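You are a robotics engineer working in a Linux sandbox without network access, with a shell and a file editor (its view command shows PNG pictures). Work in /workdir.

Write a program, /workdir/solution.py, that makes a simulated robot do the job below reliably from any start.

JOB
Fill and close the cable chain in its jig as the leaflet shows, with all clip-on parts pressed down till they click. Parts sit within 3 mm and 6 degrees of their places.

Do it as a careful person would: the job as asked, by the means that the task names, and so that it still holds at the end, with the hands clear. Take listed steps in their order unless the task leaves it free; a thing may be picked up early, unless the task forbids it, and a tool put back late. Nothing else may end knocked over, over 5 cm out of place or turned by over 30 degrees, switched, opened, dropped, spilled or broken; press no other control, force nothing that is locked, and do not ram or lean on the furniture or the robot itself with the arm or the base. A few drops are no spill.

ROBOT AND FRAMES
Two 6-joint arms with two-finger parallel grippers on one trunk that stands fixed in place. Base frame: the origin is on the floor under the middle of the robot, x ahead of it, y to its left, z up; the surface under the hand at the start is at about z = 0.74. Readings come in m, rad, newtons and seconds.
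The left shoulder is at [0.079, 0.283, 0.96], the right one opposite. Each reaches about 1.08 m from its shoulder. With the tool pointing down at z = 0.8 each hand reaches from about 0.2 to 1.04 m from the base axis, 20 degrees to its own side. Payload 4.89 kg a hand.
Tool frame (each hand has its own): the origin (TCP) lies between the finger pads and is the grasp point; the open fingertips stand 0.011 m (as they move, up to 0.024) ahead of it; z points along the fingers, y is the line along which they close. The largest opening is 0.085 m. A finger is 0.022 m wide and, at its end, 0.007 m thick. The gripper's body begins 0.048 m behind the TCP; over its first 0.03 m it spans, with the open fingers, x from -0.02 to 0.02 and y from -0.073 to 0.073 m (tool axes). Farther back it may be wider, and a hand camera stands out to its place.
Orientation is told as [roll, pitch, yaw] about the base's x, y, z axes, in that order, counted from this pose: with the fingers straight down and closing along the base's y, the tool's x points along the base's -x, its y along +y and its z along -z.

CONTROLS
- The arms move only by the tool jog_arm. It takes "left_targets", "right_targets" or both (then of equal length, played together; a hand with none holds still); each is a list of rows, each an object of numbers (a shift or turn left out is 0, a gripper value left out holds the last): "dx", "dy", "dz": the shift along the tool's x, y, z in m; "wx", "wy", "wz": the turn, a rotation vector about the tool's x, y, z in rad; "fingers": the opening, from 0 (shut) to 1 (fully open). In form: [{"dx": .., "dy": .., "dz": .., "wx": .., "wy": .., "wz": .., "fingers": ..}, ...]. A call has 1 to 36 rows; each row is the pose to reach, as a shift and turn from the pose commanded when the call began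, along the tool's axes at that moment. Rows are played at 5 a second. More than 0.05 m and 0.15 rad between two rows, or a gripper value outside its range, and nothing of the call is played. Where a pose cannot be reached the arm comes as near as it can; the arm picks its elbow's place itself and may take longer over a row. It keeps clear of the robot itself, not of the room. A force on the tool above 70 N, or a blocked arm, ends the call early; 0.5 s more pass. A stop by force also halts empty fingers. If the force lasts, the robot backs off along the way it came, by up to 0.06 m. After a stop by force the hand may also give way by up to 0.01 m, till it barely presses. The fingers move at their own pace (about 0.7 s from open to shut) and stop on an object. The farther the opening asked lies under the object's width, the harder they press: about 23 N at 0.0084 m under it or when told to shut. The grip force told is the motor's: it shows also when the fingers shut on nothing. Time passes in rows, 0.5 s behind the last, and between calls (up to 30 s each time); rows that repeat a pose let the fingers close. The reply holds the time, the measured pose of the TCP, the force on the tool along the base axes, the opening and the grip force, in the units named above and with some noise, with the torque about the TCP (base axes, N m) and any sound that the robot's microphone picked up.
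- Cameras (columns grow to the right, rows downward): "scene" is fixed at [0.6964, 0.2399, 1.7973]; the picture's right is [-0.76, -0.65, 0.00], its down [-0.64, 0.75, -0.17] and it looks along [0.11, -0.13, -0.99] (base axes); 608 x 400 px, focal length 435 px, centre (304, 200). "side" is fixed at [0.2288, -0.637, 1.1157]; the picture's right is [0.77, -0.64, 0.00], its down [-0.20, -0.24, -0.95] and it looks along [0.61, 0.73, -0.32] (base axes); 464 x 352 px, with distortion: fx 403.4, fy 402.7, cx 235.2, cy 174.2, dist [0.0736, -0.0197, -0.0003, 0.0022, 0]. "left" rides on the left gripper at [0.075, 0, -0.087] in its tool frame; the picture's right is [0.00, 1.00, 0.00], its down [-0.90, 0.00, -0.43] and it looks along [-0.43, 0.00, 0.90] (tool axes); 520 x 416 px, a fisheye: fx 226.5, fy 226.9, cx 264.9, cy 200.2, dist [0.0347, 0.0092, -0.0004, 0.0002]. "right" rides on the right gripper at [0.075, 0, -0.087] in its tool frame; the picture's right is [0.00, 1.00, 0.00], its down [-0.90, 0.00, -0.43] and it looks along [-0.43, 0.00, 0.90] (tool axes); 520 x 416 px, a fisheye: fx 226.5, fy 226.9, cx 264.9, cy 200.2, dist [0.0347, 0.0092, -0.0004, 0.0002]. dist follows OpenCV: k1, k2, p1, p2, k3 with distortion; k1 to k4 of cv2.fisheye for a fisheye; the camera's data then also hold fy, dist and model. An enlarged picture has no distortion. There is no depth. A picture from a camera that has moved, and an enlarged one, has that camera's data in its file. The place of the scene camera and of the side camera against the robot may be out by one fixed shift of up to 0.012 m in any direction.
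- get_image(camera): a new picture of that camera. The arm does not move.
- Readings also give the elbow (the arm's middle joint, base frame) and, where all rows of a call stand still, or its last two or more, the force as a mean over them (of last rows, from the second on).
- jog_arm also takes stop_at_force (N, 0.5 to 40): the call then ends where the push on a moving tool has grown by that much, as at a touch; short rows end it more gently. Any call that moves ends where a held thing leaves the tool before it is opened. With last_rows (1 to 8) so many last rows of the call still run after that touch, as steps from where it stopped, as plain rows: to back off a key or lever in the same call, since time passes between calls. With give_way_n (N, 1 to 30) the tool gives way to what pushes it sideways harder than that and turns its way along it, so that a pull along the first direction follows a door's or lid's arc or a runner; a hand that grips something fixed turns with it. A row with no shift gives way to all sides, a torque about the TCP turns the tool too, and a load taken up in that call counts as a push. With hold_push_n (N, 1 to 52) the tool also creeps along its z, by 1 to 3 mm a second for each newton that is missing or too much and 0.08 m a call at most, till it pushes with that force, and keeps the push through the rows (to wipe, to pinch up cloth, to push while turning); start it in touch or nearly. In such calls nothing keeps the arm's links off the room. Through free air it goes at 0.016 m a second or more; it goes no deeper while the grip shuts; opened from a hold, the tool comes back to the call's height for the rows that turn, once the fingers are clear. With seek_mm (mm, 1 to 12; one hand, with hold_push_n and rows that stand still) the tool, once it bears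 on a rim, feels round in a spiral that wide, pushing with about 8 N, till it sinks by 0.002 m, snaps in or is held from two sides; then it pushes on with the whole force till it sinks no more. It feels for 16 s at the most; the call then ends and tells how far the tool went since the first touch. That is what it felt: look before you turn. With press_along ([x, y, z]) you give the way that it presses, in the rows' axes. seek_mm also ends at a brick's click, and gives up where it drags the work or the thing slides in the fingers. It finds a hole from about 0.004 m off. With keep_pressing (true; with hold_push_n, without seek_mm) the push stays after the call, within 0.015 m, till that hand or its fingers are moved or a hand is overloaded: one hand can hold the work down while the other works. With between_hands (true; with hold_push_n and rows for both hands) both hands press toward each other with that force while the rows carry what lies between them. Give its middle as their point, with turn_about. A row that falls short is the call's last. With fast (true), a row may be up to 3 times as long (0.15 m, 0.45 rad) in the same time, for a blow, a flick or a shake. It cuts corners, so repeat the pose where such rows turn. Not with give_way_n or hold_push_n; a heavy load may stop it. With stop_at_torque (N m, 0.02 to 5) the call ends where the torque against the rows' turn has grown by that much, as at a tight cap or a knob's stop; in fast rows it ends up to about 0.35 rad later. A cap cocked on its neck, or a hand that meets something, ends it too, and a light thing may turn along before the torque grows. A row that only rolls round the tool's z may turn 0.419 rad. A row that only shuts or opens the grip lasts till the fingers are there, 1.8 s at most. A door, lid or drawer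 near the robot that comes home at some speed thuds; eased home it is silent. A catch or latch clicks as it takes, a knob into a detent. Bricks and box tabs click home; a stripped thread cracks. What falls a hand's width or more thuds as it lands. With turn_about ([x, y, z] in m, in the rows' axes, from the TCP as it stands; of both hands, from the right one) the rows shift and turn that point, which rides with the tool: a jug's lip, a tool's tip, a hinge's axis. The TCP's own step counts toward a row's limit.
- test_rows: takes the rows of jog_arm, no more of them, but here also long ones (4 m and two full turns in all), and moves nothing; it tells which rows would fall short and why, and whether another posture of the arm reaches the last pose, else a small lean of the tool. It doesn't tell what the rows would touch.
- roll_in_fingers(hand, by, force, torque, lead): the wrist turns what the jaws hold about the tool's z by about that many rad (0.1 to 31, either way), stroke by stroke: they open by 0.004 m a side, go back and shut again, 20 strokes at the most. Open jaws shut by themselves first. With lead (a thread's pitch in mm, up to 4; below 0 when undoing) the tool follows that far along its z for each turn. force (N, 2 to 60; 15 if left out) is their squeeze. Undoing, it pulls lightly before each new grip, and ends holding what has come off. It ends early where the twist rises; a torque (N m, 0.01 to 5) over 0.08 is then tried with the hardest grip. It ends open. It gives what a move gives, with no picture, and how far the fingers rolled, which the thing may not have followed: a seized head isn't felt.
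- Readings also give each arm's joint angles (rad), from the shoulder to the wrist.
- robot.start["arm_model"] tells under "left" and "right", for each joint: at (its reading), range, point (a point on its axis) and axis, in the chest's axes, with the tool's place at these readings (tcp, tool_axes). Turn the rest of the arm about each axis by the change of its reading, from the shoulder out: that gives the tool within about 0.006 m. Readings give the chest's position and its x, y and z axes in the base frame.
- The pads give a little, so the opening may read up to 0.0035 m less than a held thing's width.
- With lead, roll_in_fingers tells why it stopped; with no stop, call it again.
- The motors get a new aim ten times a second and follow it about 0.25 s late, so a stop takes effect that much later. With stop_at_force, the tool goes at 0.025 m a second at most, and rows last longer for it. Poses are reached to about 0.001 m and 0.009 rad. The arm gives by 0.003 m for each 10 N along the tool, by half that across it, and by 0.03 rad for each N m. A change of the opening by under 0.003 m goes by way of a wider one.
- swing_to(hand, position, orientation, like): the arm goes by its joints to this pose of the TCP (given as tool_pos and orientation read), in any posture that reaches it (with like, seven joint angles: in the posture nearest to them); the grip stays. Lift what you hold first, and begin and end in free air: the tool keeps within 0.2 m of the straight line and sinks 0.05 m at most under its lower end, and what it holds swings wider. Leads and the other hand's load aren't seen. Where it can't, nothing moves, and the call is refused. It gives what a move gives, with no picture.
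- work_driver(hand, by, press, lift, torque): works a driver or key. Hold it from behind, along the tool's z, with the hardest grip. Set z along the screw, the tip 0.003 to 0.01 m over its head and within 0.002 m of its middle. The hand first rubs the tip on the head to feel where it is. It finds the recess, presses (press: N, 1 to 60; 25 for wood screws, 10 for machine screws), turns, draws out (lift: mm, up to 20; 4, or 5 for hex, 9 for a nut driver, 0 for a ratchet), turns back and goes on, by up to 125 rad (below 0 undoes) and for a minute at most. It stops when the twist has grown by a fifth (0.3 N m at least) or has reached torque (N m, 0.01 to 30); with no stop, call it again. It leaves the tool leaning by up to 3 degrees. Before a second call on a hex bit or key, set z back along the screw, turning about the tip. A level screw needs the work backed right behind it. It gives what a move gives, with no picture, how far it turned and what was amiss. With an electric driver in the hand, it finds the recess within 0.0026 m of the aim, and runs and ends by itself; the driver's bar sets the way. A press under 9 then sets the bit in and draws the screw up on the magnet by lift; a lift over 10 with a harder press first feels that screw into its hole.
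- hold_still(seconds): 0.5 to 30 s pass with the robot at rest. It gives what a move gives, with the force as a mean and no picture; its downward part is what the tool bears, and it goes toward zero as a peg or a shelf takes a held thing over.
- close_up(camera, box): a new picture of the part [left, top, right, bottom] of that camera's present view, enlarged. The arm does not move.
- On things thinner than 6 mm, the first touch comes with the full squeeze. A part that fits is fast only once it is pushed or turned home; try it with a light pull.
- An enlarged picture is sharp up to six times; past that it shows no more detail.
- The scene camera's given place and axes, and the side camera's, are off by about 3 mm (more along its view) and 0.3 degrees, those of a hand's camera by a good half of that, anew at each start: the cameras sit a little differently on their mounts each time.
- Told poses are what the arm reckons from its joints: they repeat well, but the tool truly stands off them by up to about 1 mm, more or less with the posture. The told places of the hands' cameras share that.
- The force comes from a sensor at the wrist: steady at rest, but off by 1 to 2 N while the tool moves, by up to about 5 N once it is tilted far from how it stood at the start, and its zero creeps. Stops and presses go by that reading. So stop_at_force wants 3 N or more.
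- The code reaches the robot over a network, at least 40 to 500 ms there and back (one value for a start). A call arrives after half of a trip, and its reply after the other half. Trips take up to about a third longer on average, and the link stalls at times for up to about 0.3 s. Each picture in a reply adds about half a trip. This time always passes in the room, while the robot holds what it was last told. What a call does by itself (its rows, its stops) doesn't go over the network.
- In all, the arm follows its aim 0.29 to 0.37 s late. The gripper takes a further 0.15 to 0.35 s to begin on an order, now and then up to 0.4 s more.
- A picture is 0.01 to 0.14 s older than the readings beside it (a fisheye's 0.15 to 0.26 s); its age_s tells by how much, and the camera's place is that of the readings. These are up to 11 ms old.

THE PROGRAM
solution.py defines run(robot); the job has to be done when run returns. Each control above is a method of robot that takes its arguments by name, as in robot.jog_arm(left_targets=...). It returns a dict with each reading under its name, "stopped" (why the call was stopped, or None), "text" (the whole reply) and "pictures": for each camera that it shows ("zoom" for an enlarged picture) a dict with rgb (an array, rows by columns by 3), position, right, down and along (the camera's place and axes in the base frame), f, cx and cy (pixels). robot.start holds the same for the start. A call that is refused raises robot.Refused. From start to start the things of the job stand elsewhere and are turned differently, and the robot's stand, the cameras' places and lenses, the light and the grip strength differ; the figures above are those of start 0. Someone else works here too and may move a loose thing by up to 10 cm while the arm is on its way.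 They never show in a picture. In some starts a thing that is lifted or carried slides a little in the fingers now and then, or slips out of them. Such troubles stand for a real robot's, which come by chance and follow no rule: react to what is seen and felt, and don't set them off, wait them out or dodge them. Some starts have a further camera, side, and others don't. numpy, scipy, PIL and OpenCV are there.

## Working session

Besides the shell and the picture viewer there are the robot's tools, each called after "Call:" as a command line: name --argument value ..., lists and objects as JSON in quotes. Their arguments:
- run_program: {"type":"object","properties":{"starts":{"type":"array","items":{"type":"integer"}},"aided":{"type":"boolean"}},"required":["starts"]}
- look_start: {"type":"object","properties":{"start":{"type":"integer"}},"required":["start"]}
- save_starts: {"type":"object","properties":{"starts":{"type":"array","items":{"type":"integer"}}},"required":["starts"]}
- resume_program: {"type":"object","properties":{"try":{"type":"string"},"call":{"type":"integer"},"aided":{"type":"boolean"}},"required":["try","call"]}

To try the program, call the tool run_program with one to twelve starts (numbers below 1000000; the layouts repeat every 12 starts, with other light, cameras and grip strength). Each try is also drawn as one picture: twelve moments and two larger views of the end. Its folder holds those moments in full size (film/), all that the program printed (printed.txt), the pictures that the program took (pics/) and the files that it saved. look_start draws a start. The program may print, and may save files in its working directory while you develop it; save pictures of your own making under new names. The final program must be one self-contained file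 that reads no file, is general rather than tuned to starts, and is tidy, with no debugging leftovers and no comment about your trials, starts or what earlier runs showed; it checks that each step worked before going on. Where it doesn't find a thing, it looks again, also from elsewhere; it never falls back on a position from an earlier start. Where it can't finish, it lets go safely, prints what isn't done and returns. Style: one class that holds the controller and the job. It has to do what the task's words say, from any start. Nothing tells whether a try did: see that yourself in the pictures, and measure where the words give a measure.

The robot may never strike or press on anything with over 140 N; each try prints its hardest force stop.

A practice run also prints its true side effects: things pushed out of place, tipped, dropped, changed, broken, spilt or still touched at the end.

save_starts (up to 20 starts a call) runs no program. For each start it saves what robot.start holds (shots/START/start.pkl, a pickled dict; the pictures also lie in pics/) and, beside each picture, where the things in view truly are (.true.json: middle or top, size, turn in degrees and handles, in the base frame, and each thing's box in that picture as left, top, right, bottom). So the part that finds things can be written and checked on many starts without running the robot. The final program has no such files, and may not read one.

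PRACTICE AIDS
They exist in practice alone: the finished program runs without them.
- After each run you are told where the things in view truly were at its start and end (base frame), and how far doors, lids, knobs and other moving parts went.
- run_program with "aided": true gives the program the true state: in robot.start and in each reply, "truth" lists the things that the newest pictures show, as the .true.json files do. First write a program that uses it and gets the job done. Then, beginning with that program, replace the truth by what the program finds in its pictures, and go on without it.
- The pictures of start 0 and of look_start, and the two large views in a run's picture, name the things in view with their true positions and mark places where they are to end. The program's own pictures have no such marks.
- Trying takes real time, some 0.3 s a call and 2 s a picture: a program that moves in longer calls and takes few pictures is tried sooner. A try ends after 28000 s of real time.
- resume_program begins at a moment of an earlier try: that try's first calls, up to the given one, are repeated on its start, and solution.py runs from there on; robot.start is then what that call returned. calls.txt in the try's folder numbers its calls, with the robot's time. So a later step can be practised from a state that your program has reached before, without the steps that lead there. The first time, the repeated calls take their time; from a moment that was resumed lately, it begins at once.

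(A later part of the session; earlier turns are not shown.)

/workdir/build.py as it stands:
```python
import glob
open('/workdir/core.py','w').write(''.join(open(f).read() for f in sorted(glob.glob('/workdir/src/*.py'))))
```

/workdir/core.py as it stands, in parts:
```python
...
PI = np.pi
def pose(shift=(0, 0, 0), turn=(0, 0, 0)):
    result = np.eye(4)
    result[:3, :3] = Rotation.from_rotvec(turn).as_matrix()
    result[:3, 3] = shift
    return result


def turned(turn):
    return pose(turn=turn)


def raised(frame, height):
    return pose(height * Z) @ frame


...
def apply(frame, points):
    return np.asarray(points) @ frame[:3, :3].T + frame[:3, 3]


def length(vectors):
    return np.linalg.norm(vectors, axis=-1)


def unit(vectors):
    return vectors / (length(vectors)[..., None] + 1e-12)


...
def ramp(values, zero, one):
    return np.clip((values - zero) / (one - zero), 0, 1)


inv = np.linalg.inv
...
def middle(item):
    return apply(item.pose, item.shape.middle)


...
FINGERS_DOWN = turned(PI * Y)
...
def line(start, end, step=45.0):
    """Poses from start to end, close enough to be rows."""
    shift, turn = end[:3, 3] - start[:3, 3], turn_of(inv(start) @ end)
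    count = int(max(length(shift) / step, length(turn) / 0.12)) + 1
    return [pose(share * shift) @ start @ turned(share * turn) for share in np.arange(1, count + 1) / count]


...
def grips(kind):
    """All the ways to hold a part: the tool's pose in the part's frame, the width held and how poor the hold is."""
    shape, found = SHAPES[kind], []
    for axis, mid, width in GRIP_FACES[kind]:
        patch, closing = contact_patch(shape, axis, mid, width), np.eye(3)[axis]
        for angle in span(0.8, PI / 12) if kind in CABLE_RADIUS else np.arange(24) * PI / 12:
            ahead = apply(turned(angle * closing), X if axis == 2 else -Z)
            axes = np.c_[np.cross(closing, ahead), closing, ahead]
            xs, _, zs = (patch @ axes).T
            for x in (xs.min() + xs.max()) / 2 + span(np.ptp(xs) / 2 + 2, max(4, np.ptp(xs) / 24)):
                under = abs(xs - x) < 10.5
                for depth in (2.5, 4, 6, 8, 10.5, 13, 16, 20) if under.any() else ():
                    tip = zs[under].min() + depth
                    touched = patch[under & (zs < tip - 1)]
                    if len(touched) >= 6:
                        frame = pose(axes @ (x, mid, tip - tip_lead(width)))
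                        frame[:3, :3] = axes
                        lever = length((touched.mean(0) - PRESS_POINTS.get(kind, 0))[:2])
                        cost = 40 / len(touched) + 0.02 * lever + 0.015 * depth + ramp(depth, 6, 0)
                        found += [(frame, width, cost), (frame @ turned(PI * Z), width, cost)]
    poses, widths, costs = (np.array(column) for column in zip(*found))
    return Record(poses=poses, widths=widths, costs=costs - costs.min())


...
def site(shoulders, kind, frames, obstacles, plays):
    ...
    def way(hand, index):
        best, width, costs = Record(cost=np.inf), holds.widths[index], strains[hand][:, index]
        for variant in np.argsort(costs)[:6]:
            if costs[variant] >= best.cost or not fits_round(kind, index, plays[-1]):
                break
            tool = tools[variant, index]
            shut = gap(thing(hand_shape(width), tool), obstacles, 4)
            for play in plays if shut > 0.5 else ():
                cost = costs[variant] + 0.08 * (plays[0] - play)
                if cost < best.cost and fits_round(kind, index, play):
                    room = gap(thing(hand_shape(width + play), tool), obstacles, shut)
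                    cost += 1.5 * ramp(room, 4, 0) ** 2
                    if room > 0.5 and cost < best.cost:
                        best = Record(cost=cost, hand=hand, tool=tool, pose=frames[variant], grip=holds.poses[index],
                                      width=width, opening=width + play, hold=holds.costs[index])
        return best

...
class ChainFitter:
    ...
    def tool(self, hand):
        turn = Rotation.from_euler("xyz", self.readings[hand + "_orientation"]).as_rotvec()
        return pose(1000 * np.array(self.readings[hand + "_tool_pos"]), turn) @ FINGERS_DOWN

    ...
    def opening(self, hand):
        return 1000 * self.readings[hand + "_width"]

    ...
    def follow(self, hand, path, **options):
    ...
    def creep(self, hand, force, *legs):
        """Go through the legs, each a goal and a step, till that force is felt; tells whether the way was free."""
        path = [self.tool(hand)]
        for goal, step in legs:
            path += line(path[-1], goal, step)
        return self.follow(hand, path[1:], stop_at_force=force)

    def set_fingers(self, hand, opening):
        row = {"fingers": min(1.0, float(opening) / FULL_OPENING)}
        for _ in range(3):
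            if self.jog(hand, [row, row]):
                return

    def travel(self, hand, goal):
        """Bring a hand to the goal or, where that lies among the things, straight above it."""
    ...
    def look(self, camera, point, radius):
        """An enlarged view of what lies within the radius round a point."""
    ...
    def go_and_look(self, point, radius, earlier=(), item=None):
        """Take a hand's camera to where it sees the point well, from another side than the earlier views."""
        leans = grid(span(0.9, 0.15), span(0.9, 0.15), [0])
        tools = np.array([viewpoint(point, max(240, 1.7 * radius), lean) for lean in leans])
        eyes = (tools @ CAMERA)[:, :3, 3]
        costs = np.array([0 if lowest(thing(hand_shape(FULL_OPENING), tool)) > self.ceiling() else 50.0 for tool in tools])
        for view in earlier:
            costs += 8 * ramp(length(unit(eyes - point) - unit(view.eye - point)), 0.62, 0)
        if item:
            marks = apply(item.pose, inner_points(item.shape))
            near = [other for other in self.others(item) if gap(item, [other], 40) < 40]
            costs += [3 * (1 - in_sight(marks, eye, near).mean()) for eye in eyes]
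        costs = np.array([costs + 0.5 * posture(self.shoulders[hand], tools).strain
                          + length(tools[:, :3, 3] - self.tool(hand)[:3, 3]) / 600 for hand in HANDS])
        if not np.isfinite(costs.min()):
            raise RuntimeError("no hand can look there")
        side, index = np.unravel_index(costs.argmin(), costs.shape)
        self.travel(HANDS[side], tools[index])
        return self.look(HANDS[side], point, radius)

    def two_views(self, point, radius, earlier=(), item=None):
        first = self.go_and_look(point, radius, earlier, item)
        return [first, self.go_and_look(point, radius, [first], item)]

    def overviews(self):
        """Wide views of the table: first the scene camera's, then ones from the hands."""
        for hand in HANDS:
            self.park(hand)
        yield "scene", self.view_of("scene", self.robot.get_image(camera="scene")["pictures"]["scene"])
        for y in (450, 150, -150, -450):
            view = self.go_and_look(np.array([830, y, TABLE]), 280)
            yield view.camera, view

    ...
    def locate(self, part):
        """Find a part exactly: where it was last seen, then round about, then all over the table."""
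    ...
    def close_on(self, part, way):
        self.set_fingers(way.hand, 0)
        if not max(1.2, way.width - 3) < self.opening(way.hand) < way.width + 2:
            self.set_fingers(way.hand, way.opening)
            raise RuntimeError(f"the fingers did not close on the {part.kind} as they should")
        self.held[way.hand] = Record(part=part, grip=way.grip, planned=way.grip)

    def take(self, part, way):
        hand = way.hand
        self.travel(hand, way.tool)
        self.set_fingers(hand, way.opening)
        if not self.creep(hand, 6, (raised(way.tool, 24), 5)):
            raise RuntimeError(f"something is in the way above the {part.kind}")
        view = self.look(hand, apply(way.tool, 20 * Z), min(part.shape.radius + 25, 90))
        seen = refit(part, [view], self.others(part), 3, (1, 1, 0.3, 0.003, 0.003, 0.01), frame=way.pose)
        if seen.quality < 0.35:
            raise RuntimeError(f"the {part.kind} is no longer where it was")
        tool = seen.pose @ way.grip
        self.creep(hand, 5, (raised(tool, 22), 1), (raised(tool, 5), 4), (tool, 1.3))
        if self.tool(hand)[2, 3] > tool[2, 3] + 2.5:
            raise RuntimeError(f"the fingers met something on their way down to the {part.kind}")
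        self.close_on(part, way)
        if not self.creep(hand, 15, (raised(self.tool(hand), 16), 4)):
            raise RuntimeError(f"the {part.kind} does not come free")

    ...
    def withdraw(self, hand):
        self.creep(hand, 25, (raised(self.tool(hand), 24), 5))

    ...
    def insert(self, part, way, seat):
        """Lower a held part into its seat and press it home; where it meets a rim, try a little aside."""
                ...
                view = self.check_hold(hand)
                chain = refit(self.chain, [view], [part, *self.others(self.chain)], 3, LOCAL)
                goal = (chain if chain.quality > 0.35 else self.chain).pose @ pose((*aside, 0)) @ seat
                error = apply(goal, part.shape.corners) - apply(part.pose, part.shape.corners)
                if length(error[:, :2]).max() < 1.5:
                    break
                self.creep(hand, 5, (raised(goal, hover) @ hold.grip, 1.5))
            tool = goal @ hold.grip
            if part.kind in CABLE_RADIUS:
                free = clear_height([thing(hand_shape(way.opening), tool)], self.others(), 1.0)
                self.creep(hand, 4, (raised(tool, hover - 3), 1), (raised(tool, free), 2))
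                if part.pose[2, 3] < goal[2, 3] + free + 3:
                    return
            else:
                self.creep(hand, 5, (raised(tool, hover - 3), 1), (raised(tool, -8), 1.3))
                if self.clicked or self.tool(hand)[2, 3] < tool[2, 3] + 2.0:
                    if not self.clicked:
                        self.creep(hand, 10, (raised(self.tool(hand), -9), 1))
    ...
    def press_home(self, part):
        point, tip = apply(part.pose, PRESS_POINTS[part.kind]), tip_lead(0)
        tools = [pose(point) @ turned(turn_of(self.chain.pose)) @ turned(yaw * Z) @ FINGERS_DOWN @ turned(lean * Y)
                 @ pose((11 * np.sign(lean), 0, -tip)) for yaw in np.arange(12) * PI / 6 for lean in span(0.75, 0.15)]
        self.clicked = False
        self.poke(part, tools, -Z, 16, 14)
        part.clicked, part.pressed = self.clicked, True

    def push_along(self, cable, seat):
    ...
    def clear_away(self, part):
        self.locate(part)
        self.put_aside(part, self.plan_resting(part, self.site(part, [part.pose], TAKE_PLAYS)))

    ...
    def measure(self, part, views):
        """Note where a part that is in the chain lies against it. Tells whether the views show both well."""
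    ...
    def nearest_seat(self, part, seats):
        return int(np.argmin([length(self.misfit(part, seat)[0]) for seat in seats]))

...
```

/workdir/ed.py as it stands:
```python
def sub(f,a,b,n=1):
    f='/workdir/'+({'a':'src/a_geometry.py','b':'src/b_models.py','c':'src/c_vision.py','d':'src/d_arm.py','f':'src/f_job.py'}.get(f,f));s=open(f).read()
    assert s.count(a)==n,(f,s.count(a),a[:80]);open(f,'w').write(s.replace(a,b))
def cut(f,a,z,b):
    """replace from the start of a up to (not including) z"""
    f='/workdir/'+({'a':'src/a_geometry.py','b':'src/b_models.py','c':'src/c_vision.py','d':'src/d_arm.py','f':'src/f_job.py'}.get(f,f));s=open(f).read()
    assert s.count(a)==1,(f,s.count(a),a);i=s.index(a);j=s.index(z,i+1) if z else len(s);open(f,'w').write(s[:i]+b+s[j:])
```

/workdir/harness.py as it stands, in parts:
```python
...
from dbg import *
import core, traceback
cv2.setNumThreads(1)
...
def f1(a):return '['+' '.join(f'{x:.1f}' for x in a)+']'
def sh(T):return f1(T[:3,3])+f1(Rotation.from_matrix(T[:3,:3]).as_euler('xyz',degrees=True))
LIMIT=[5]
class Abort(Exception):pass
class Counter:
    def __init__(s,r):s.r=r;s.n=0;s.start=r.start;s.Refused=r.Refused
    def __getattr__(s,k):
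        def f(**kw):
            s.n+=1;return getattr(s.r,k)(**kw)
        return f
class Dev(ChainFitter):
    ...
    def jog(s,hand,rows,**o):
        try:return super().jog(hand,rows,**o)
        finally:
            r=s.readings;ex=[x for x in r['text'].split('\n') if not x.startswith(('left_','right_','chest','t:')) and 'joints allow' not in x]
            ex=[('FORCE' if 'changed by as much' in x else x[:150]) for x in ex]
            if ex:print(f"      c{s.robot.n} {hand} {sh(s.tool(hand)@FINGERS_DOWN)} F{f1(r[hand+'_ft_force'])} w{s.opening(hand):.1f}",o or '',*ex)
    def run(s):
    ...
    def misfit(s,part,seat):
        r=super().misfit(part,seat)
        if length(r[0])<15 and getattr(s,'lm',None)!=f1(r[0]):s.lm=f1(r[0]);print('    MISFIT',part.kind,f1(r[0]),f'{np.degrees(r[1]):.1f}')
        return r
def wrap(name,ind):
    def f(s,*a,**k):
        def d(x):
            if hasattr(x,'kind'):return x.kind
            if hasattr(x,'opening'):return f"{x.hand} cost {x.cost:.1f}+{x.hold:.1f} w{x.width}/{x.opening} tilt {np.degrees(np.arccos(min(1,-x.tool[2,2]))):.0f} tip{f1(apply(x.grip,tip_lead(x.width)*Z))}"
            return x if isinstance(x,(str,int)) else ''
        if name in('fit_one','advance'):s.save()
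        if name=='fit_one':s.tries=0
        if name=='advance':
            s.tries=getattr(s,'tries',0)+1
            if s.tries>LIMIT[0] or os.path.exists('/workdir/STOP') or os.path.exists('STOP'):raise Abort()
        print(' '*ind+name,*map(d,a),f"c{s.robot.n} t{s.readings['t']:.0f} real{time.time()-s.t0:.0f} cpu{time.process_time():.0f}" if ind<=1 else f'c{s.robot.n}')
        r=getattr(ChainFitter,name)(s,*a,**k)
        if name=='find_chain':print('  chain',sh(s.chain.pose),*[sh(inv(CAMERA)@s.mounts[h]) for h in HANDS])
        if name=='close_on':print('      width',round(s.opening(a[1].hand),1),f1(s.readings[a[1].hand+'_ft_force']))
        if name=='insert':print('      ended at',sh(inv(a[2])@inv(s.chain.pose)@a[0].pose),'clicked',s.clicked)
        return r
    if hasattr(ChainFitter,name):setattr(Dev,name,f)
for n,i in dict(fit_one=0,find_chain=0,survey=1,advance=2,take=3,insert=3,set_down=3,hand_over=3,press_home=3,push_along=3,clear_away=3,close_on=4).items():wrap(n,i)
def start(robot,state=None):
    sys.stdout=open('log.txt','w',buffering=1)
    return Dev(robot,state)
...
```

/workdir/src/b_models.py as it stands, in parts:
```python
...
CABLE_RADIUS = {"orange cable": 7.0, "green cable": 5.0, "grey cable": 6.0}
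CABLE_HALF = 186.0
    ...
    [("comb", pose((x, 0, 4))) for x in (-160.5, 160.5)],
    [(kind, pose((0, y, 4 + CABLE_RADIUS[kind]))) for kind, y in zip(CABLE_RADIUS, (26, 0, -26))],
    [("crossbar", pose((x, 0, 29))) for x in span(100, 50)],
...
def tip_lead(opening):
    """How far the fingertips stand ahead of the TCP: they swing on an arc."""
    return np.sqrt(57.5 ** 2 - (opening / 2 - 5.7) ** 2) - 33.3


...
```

View /workdir/runs/011_start0/film.png

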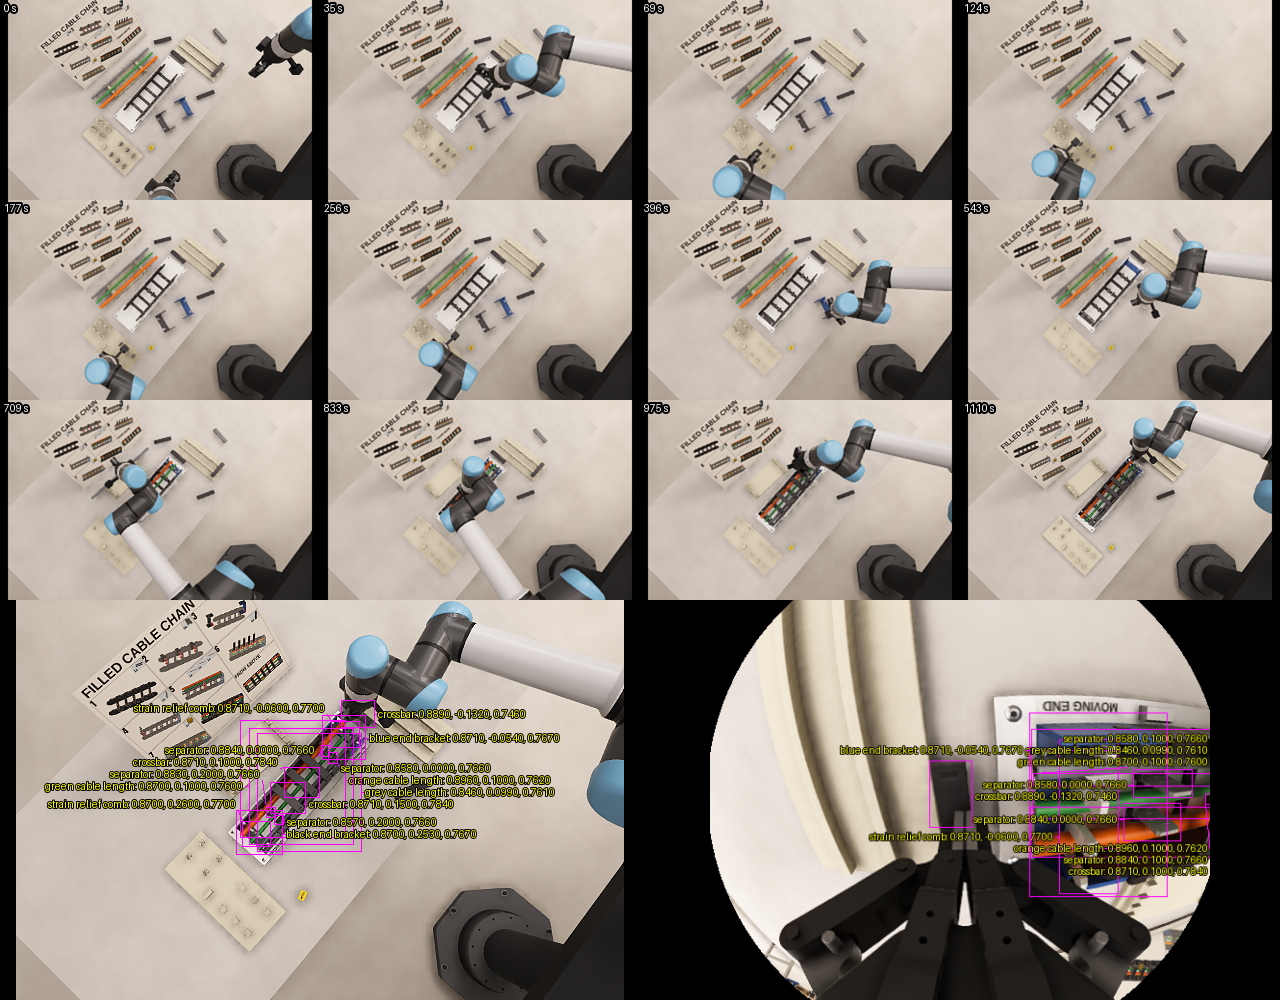

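```bash
cd /workdir && L=runs/011_start0/log.txt; sed -n '/insert grey cable/,/^fit_one crossbar/p' $L | cut -c1-190; sed -n '/^fit_one crossbar  c425/,$p' $L | cut -c1-190 | head -24
```

```text
   insert grey cable left cost 0.1+0.3 w12.0/17.0 tilt 0 tip[-0.5 0.0 -3.0]  c318
      refit#135 grey cable q0.92 m174 [844.2 99.9 804.8][-0.0 0.3 -89.9] moved [0.0 -0.1 -0.0][0.0 0.2 0.0] ERR [0.2 -0.1 -0.2] yaw -90.0 tilt 33
      refit#136 chain q0.89 m134 [869.5 99.5 748.9][-0.2 0.0 -90.0] moved [-0.7 -0.4 0.4][0.0 0.2 0.1] 
      ended at [0.6 -0.5 35.8][-0.4 -0.1 0.2] clicked False
  advance grey cable  c324
      match#137 grey cable q0.49 m60 [845.4 104.6 782.3][7.2 -3.4 88.8] 1s ERR [0.4 5.6 21.3] yaw -90.0 tilt 45
      match#138 grey cable q0.60 m287 [843.9 95.5 792.5][-1.5 -1.0 -90.0] 1s ERR [-1.1 -3.5 31.5] yaw -90.0 tilt 45
   take grey cable left cost 0.7+0.2 w12.0/24.0 tilt 17 tip[-1.1 0.0 -2.2] c333
      refit#139 grey cable q0.67 m96 [845.2 95.5 792.5][4.6 1.0 90.3] moved [1.3 0.0 0.0][0.0 0.0 0.3] ERR [0.2 -3.5 31.5] yaw -90.0 tilt 45
    close_on grey cable left cost 0.7+0.2 w12.0/24.0 tilt 17 tip[-1.1 0.0 -2.2] c339
Trying again: the fingers did not close on the grey cable as they should.
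  advance grey cable  c341
      refit#140 bar rack q0.51 m1186 [799.8 -201.5 740.0][0.0 0.0 179.6] moved [0.2 -0.9 0.0][-0.0 0.0 -0.3] 
      match#141 grey cable q0.48 m143 [844.2 99.9 774.3][4.5 -3.6 89.3] 1s ERR [-0.8 0.9 13.3] yaw -90.0 tilt 45
      refit#142 bar rack q0.69 m2065 [799.5 -200.1 740.0][-0.0 -0.0 -179.8] moved [-0.1 0.5 -0.0][0.0 0.0 0.3] 
      match#143 grey cable q0.68 m457 [845.1 91.1 787.6][-2.6 0.7 -89.6] 1s ERR [0.1 -7.9 26.6] yaw -90.0 tilt 45
   take grey cable left cost 1.0+2.4 w12.0/24.0 tilt 16 tip[61.5 0.0 -0.3] c350
      refit#144 grey cable q0.67 m90 [845.2 91.1 787.6][4.6 -0.7 90.2] moved [0.1 -0.0 0.0][0.0 0.0 -0.2] ERR [0.2 -7.9 26.6] yaw -90.0 tilt 45
    close_on grey cable left cost 1.0+2.4 w12.0/24.0 tilt 16 tip[61.5 0.0 -0.3] c356
Trying again: the fingers did not close on the grey cable as they should.
  advance grey cable  c358
      refit#145 bar rack q0.29 m907 [801.0 -198.9 740.0][-0.0 -0.0 177.9] moved [1.5 1.1 0.0][0.0 -0.0 -2.2] 
      match#146 grey cable q0.69 m475 [845.7 97.7 758.7][-0.8 -0.7 90.6] 1s ERR [0.7 -1.3 -2.3] yaw -90.0 tilt 45
    MISFIT grey cable [2.3 1.4 0.2] 1.0
      refit#147 chain q0.80 m435 [870.6 98.9 746.9][0.3 0.1 -89.7] moved [0.2 -1.1 -1.5][0.1 -0.3 0.4] 
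      refit#148 grey cable q0.81 m661 [845.8 97.6 758.4][-0.4 -0.8 90.6] moved [0.1 -0.1 -0.3][0.1 0.4 0.0] ERR [0.8 -1.4 -2.6] yaw -90.0 tilt 45
    MISFIT grey cable [1.1 1.3 1.6] 0.7
fit_one crossbar  c362 t843 real1194 cpu108
fit_one crossbar  c425 t991 real1403 cpu114
  advance crossbar  c425
      refit#173 bar rack q0.84 m1084 [800.2 -200.4 740.0][-0.0 0.0 -179.9] moved [-0.2 0.6 0.0][0.0 -0.0 -0.0] 
      match#174 crossbar q0.86 m398 [889.0 -127.9 740.5][0.6 2.2 87.8] 1s ERR [0.0 0.3 0.6] yaw 88.0 tilt 0
   take crossbar right cost 1.1+1.6 w19.8/31.8 tilt 2 tip[0.0 20.0 8.6] c429
      refit#175 crossbar q0.86 m162 [888.7 -128.3 740.5][0.7 2.2 87.7] moved [-0.3 -0.3 0.0][0.0 0.0 -0.1] ERR [-0.2 -0.0 0.6] yaw 88.0 tilt 0
    close_on crossbar right cost 1.1+1.6 w19.8/31.8 tilt 2 tip[0.0 20.0 8.6] c434
Trying again: the fingers did not close on the crossbar as they should.
  advance crossbar  c436
      refit#176 bar rack q0.86 m1067 [800.2 -200.5 740.0][-0.0 0.0 -179.9] moved [-0.0 -0.2 -0.0][-0.0 0.0 0.0] 
      match#177 crossbar q0.80 m364 [888.9 -129.7 740.4][0.7 2.0 89.2] 1s ERR [-0.0 -0.5 0.5] yaw 89.0 tilt 0
   take crossbar right cost 0.9+1.6 w19.8/26.8 tilt 2 tip[0.0 20.0 8.6] c440
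      refit#178 crossbar q0.88 m168 [888.8 -130.1 740.5][0.7 2.0 89.0] moved [-0.1 -0.4 0.1][0.0 -0.0 -0.2] ERR [-0.1 -0.9 0.6] yaw 89.0 tilt 0
    close_on crossbar right cost 0.9+1.6 w19.8/26.8 tilt 2 tip[0.0 20.0 8.6] c445
Trying again: the fingers did not close on the crossbar as they should.
  advance crossbar  c447
      refit#179 bar rack q0.83 m1068 [800.2 -200.3 740.0][-0.0 0.0 180.0] moved [-0.1 0.2 0.0][0.0 -0.0 -0.1] 
      match#180 crossbar q0.71 m373 [888.8 -131.2 740.6][1.2 -3.3 90.9] 1s ERR [-0.1 0.5 0.7] yaw 90.0 tilt 0
   take crossbar right cost 1.4+5.2 w19.8/31.8 tilt 14 tip[0.0 -17.1 11.1] c451
      refit#181 crossbar q0.67 m109 [888.2 -131.4 740.6][-1.1 3.3 -89.6] moved [-0.6 -0.2 0.0][-0.0 -0.1 -0.5] ERR [-0.7 0.3 0.7] yaw 90.0 tilt 0
    close_on crossbar right cost 1.4+5.2 w19.8/31.8 tilt 14 tip[0.0 -17.1 11.1] c456
Trying again: the fingers did not close on the crossbar as they should.
  advance crossbar  c458
      refit#182 bar rack q0.83 m1090 [800.2 -200.5 740.0][-0.0 0.0 -180.0] moved [0.0 -0.2 0.0][0.0 -0.0 0.1] 
```

```bash
cd /workdir && python look.py 11:0 137a 138a 174k 175k 146a
```

```text
(no output)
```

View /workdir/pics/a.png

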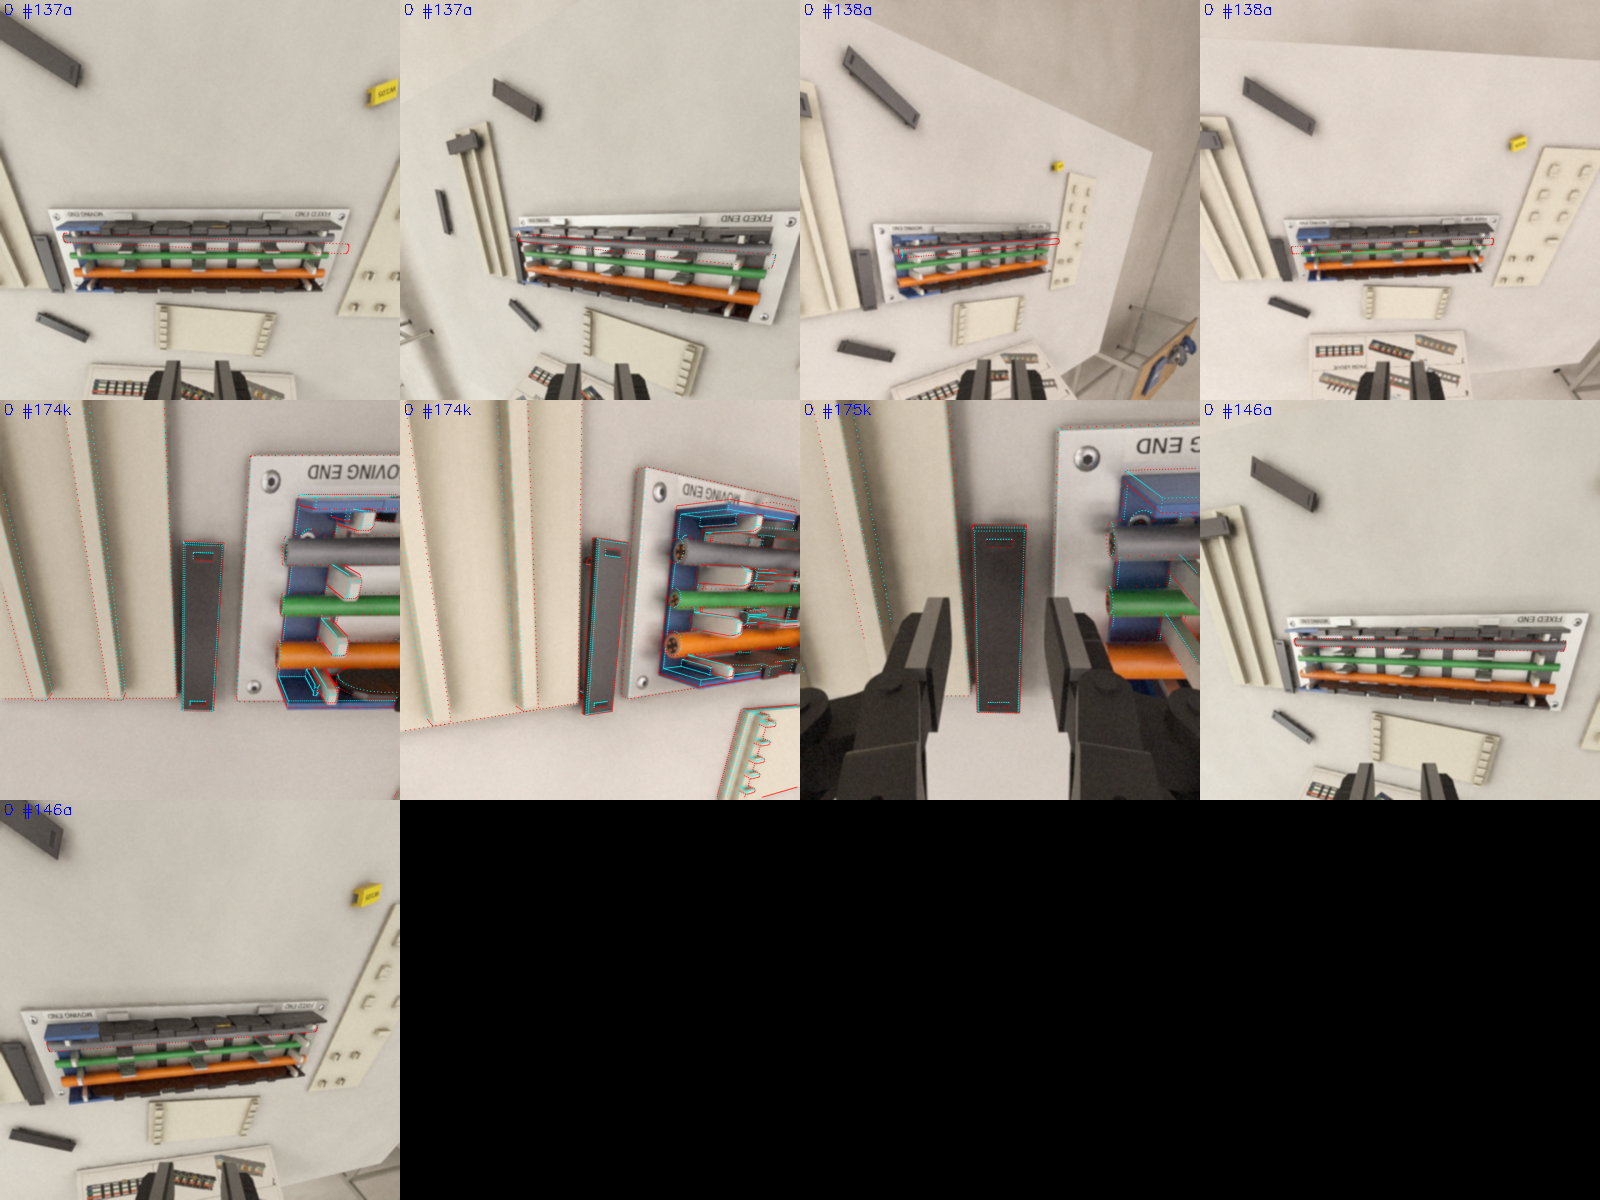

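```bash
cd /workdir && cat > solution.py <<'EOF'
import sys; sys.path.insert(0,'/workdir')
from harness import *
def run(robot):
    c=start(robot,'/workdir/runs/011_start0/s/425.pkl')
    part=min([t for t in c.things if t.kind=='crossbar' and t.loose],key=lambda t:length(middle(t)-(889,-128,746)))
    def st(x):print(x,sh(c.tool(h)@FINGERS_DOWN),'tip',round(c.tool(h)[2,3]-tip_lead(c.opening(h)),1),f1(c.readings[h+'_ft_force']),f1(1000*np.array(c.readings[h+'_moment'])),round(c.opening(h),1),c.readings[h+'_finger_force'])
    h='right'
    for dz,ask in((8.6,0),(8.2,15),(8.6,17)):
        c.locate(part)
        yaw=np.arctan2(part.pose[1,0],part.pose[0,0])%PI
        T=pose((*middle(part)[:2],740.5+dz+tip_lead(20)),(yaw-PI/2)*Z)@pose(-20*X)@FINGERS_DOWN
        c.travel(h,T);c.set_fingers(h,27)
        c.creep(h,5,(raised(T,5),4),(T,1));st('down');c.look(h,apply(T,24*Z),25)
        c.set_fingers(h,ask);st('shut');c.look(h,apply(T,24*Z),25)
        c.set_fingers(h,ask);st('shut')
        c.follow(h,line(c.tool(h),raised(c.tool(h),3),1));st('up')
        c.follow(h,line(c.tool(h),raised(c.tool(h),-2),1))
        c.set_fingers(h,27);c.withdraw(h)
    c.travel(h,T);c.set_fingers(h,50)
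    c.creep(h,3,(raised(T,5),4),(raised(T,-8),.5));st('touch')
EOF
```

```text
(no output)
```

Call:
resume_program --try "011_start0" --call 425 --aided true

```text
start 0: the program ran to its end; ended at 1087 s after 49 calls; force stops 0; side effects: none; picture: runs/012_start0/film.png
truly, at the start (base frame, m): strain relief comb middle [0.933, 0.405, 0.766], turned -91.0 degrees; strain relief comb middle [0.932, 0.361, 0.766], turned -91.0 degrees; orange cable length middle [0.984, 0.13, 0.763], turned -96.0 degrees; green cable length middle [1.016, 0.126, 0.761], turned -96.0 degrees; grey cable length middle [1.048, 0.123, 0.762], turned -96.0 degrees; separator middle [0.736, 0.442, 0.768], turned -91.0 degrees; separator middle [0.734, 0.378, 0.768], turned -91.0 degrees; separator middle [0.776, 0.441, 0.768], turned -91.0 degrees; separator middle [0.774, 0.377, 0.768], turned -91.0 degrees; separator middle [0.816, 0.44, 0.768], turned -91.0 degrees; separator middle [0.814, 0.376, 0.768], turned -91.0 degrees; black end bracket middle [0.726, 0.162, 0.758], turned -108.0 degrees; blue end bracket middle [0.701, 0.054, 0.758], turned -113.0 degrees; crossbar middle [0.696, -0.2, 0.758], turned 0.0 degrees; crossbar middle [1.006, -0.145, 0.746], turned 146.0 degrees; crossbar middle [0.889, -0.128, 0.746], turned 88.0 degrees
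truly, at the end (base frame, m): strain relief comb middle [0.87, 0.26, 0.77], turned -90.0 degrees; strain relief comb middle [0.871, -0.06, 0.77], turned -89.0 degrees; orange cable length middle [0.896, 0.1, 0.762], turned -90.0 degrees; green cable length middle [0.87, 0.1, 0.76], turned -90.0 degrees; grey cable length middle [0.846, 0.099, 0.761], turned -90.0 degrees; separator middle [0.858, 0.1, 0.766], turned 90.0 degrees; separator middle [0.883, 0.2, 0.766], turned 90.0 degrees; separator middle [0.857, 0.2, 0.766], turned 90.0 degrees; separator middle [0.858, 0.0, 0.766], turned 90.0 degrees; separator middle [0.884, 0.1, 0.766], turned 90.0 degrees; separator middle [0.884, 0.0, 0.766], turned -90.0 degrees; black end bracket middle [0.87, 0.253, 0.767], turned -90.0 degrees; blue end bracket middle [0.871, -0.054, 0.767], turned -89.0 degrees; crossbar middle [0.871, 0.15, 0.784], turned 90.0 degrees; crossbar middle [0.871, 0.1, 0.784], turned 90.0 degrees; crossbar middle [0.889, -0.126, 0.746], turned 88.0 degrees
```

```bash
cd /workdir; cat runs/012*/log.txt | cut -c1-190; ls runs/012*/v
```

```text
      refit#1 bar rack q0.85 m1096 [800.2 -200.4 740.0][-0.0 0.0 -179.9] moved [-0.3 0.6 0.0][0.0 -0.0 0.0] 
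      match#2 crossbar q0.86 m394 [888.8 -128.0 740.7][0.6 2.3 87.8] 1s ERR [-0.1 0.2 0.7] yaw 88.0 tilt 0
down [868.9 -127.0 773.2][-0.1 0.1 -2.2] tip 749.6 [0.2 0.2 -0.5] [0.0 20.0 -20.0] 27.3 0.2
shut [869.1 -126.7 775.6][0.3 -0.3 -2.2] tip 751.7 [-0.2 0.6 4.5] [-70.0 10.0 0.0] 0.0 13.3
shut [869.1 -126.7 775.6][0.3 -0.3 -2.2] tip 751.7 [0.1 0.5 4.4] [-60.0 40.0 -20.0] 0.0 13.3
      c437 right [869.1 -126.7 775.6][0.2 -0.3 -2.2] F[0.6 0.4 -0.1] w0.0  stopped in row 5 (right hand): the held thing left the tool; the commanded pose is now the measured one
up [869.1 -126.7 775.6][0.2 -0.3 -2.2] tip 751.7 [0.6 0.4 -0.1] [-70.0 30.0 -20.0] 0.0 17.7
      refit#3 bar rack q0.89 m1105 [800.2 -200.7 740.0][-0.0 0.0 -179.9] moved [0.0 -0.3 0.0][0.0 0.0 -0.0] 
      match#4 crossbar q0.82 m392 [889.2 -127.4 740.8][1.0 1.7 88.1] 1s ERR [0.3 -0.2 0.8] yaw 88.0 tilt 0
down [868.6 -126.6 772.5][-0.1 -0.0 -1.9] tip 748.8 [0.4 0.2 -0.4] [-30.0 30.0 0.0] 26.8 0.1
shut [868.6 -126.6 772.5][-0.1 -0.0 -1.9] tip 748.5 [0.4 0.1 0.4] [-20.0 30.0 0.0] 20.0 11.3
shut [868.6 -126.6 772.5][-0.1 -0.0 -1.9] tip 748.5 [0.4 0.2 0.3] [-30.0 40.0 -10.0] 20.0 11.0
up [868.5 -126.4 774.8][-0.1 -0.0 -1.9] tip 750.8 [0.3 0.0 -0.6] [10.0 20.0 -30.0] 20.0 11.3
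      refit#5 bar rack q0.84 m1062 [800.2 -200.4 740.0][-0.0 0.0 -179.9] moved [-0.1 0.2 -0.0][-0.0 0.0 -0.0] 
      match#6 crossbar q0.81 m383 [889.0 -127.1 740.5][1.2 0.9 88.3] 1s ERR [0.1 0.0 0.5] yaw 88.0 tilt 0
down [868.6 -126.1 773.2][-0.1 -0.0 -1.8] tip 749.6 [0.2 -0.1 -1.0] [40.0 10.0 0.0] 27.3 0.0
shut [868.6 -126.3 773.6][-0.1 -0.0 -1.8] tip 749.5 [0.0 -0.2 1.8] [20.0 -20.0 -10.0] 19.1 3.6
shut [868.6 -126.2 773.6][-0.1 -0.0 -1.8] tip 749.5 [0.2 0.0 2.0] [0.0 0.0 -10.0] 19.1 3.0
      c467 right [868.5 -126.4 775.2][-0.2 0.1 -1.8] F[0.0 0.5 -0.7] w31.7  stopped in row 5 (right hand): the held thing left the tool; the commanded pose is now the measured one
up [868.5 -126.4 775.2][-0.2 0.1 -1.8] tip 751.9 [0.0 0.5 -0.7] [-50.0 -30.0 -10.0] 31.7 0.1
      c474 right [868.8 -126.3 768.9][0.0 0.0 -1.8] F[0.5 0.2 0.8] w50.4 {'stop_at_force': 3} FORCE
touch [868.8 -126.3 768.9][0.0 0.0 -1.8] tip 748.1 [0.5 0.2 0.8] [10.0 50.0 0.0] 50.4 0.6
427.pkl
429.pkl
433.pkl
435.pkl
442.pkl
444.pkl
448.pkl
450.pkl
457.pkl
459.pkl
463.pkl
465.pkl
f1.pkl
f2.pkl
f3.pkl
f4.pkl
f5.pkl
f6.pkl
```

```bash
cd /workdir
cat > t.py <<'EOF'
from ed import *
sub('b','pose((0, y, 4 + CABLE_RADIUS[kind]))','pose((0, y, 6.5 + CABLE_RADIUS[kind]))')
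sub('d','(zs < tip - 1)]','(zs < tip - 1.4)]')
sub('d','found += [(frame, width, cost), (frame @ turned(PI * Z), width, cost)]','found += [(frame @ turned(roll * Z), width, depth, cost) for roll in (0, PI)]')
sub('d','''    poses, widths, costs = (''','''    poses, widths, depths, costs = (''')
sub('d','widths=widths, costs','widths=widths, depths=depths, costs')
sub('d','opening=width + play, hold=','opening=width + play, depth=holds.depths[index], hold=')
sub('f','''        self.creep(hand, 5, (raised(tool, 22), 1), (raised(tool, 5), 4), (tool, 1.3))
''','''        deeper = 2.0 if way.depth < 5 else 0.5
        self.creep(hand, 4, (raised(tool, 22), 1), (raised(tool, 5), 4), (raised(tool, -deeper), 1.2))
''')
sub('f','''        self.held[way.hand] = Record(part=part, grip=way.grip, planned=way.grip)
''','''        grip = way.grip @ pose((inv(part.pose @ way.grip) @ self.tool(way.hand))[:3, 3] * (1, 0, 1))
        self.held[way.hand] = Record(part=part, grip=grip, planned=grip)
''')
sub('f','''        tool = seen.pose @ way.grip
''','''        part.pose, tool = seen.pose, seen.pose @ way.grip
''')
sub('f','''        for view in earlier:
            costs += 8 * ramp(length(unit(eyes - point) - unit(view.eye - point)), 0.62, 0)
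''','''        for view in earlier:
            apart = unit(eyes - point) - unit(view.eye - point)
            if item and item.kind in CABLE_RADIUS and radius > CABLE_HALF:
                apart = np.cross(apart, item.pose[:3, 0])
            costs += 8 * ramp(length(apart), 0.62, 0)
''')
cut('f','''        self.locate(part)
        seat = seats[''','''        if part.kind in CABLE_RADIUS:
            if length(shift[1:])''','''        if not (part.kind in CABLE_RADIUS and part.pressed and self.measure(part, self.end_views(part))):
            self.locate(part)
            if min(length(self.misfit(part, seat)[0][1:]) for seat in seats) < 10:
                self.measure(part, self.end_views(part) if part.kind in CABLE_RADIUS else self.views)
        seat = seats[self.nearest_seat(part, seats)]
        shift, angle = self.misfit(part, seat)
''')
sub('f','''    def overviews(''','''    def end_views(self, cable):
        return [view for end in (-CABLE_HALF, CABLE_HALF) for view in self.two_views(apply(cable.pose, 0.9 * end * X), 90)]

    def overviews(''')
sub('f','''        part.clicked, part.pressed = self.clicked, True
        if part.kind in''','''        part.pose, part.clicked, part.pressed = self.chain.pose @ plan.seat, self.clicked, True
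        if part.kind in''')
sub('f','''            self.set_fingers(way.hand, way.opening)
            raise RuntimeError(f"the fingers did not close on the {part.kind} as they should")''','''            self.set_fingers(way.hand, way.opening)
            raise RuntimeError(f"the fingers did not close on the {part.kind} as they should")''')
sub('harness.py','''            if s.tries>LIMIT[0] or os.path.exists('/workdir/STOP') or os.path.exists('STOP'):raise Abort()
''','''            if os.path.exists('/workdir/STOP') or os.path.exists('STOP'):raise Abort()
            if s.tries>LIMIT[0]:
                print('SKIP',a[0].kind);s.skips=getattr(s,'skips',0)+1;a[0].loose=False
                if s.skips>2 or a[0].kind.endswith('bracket'):raise Abort()
                raise Skip()
''')
sub('harness.py','''        r=getattr(ChainFitter,name)(s,*a,**k)
''','''        try:r=getattr(ChainFitter,name)(s,*a,**k)
        except Skip:
            if name!='fit_one':raise
            return 0
''')
sub('harness.py','class Counter:','class Skip(Exception):pass\nclass Counter:')
sub('harness.py',"cpu{time.process_time():.0f}\" if","cpu{time.process_time():.0f} MB{resource.getrusage(0).ru_maxrss>>10}\" if")
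sub('harness.py','import core, traceback','import core, traceback, resource')
sub('harness.py','''            if ex:print(''','''            if rows[0].get('fingers')==0 and len(rows[0])==1:print(f"      shut w{s.opening(hand):.1f} F{f1(r[hand+'_ft_force'])}")
            if ex:print(''')
sub('harness.py','''        if name=='close_on':print('      width',round(s.opening(a[1].hand),1),f1(s.readings[a[1].hand+'_ft_force']))
''','')
sub('harness.py',',close_on=4','')
EOF
python t.py; python build.py; printf "import sys; sys.path.insert(0,'/workdir')\nfrom harness import run\n" > solution.py; python -c "import solution"
cat > summ.py <<'EOF'
# usage: summ.py RUN [starts]: one line per start, then the troubled steps
import sys,glob,re
for d in sorted(glob.glob('/workdir/runs/%03d_start*'%int(sys.argv[1])),key=lambda d:int(d.split('start')[1])):
    k=d.split('start')[1]
    if sys.argv[2:] and k not in sys.argv[2:]:continue
    t=open(d+'/log.txt').read();B=re.split(r'(?m)^(?=fit_one)',t);last=re.findall(r'c\d+ t\d+ real.*',t)[-1]
    print('==',k,'layout',int(k)%12,len(B)-1,'parts',last,'|',t.strip().split('\n')[-1][:100])
    for i,b in enumerate(B[1:]):
        acts=re.findall(r'(?m)^ {1,3}(\w+) |^(Trying again: .*|SKIP|Stopped.*|Traceback)',b);seq=[(a or c.replace('Trying again: ','!')[:48]) for a,c in acts]
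        h=b.split('\n')[0].split();nf=len(re.findall('FORCE',b));odd=re.findall(r'heard: (?!snap)\w+|stopped in row.{0,50}',b);nm=len(re.findall('match#\d+ '+h[1],b))
        norm=['advance','take','insert']+['advance']*('cable' in h)
        cost=max([0]+[float(a)+float(c) for a,c in re.findall(r'cost ([\d.]+)\+([\d.]+)',b)])
        if seq!=norm or nf>1+('comb' in h) or odd or cost>4:print('  ',i,' '.join(h[1:-4]),f'F{nf} cost{cost:.0f}',' '.join(seq).replace('advance','|'),*odd)
EOF
```

```text
(no output)
```

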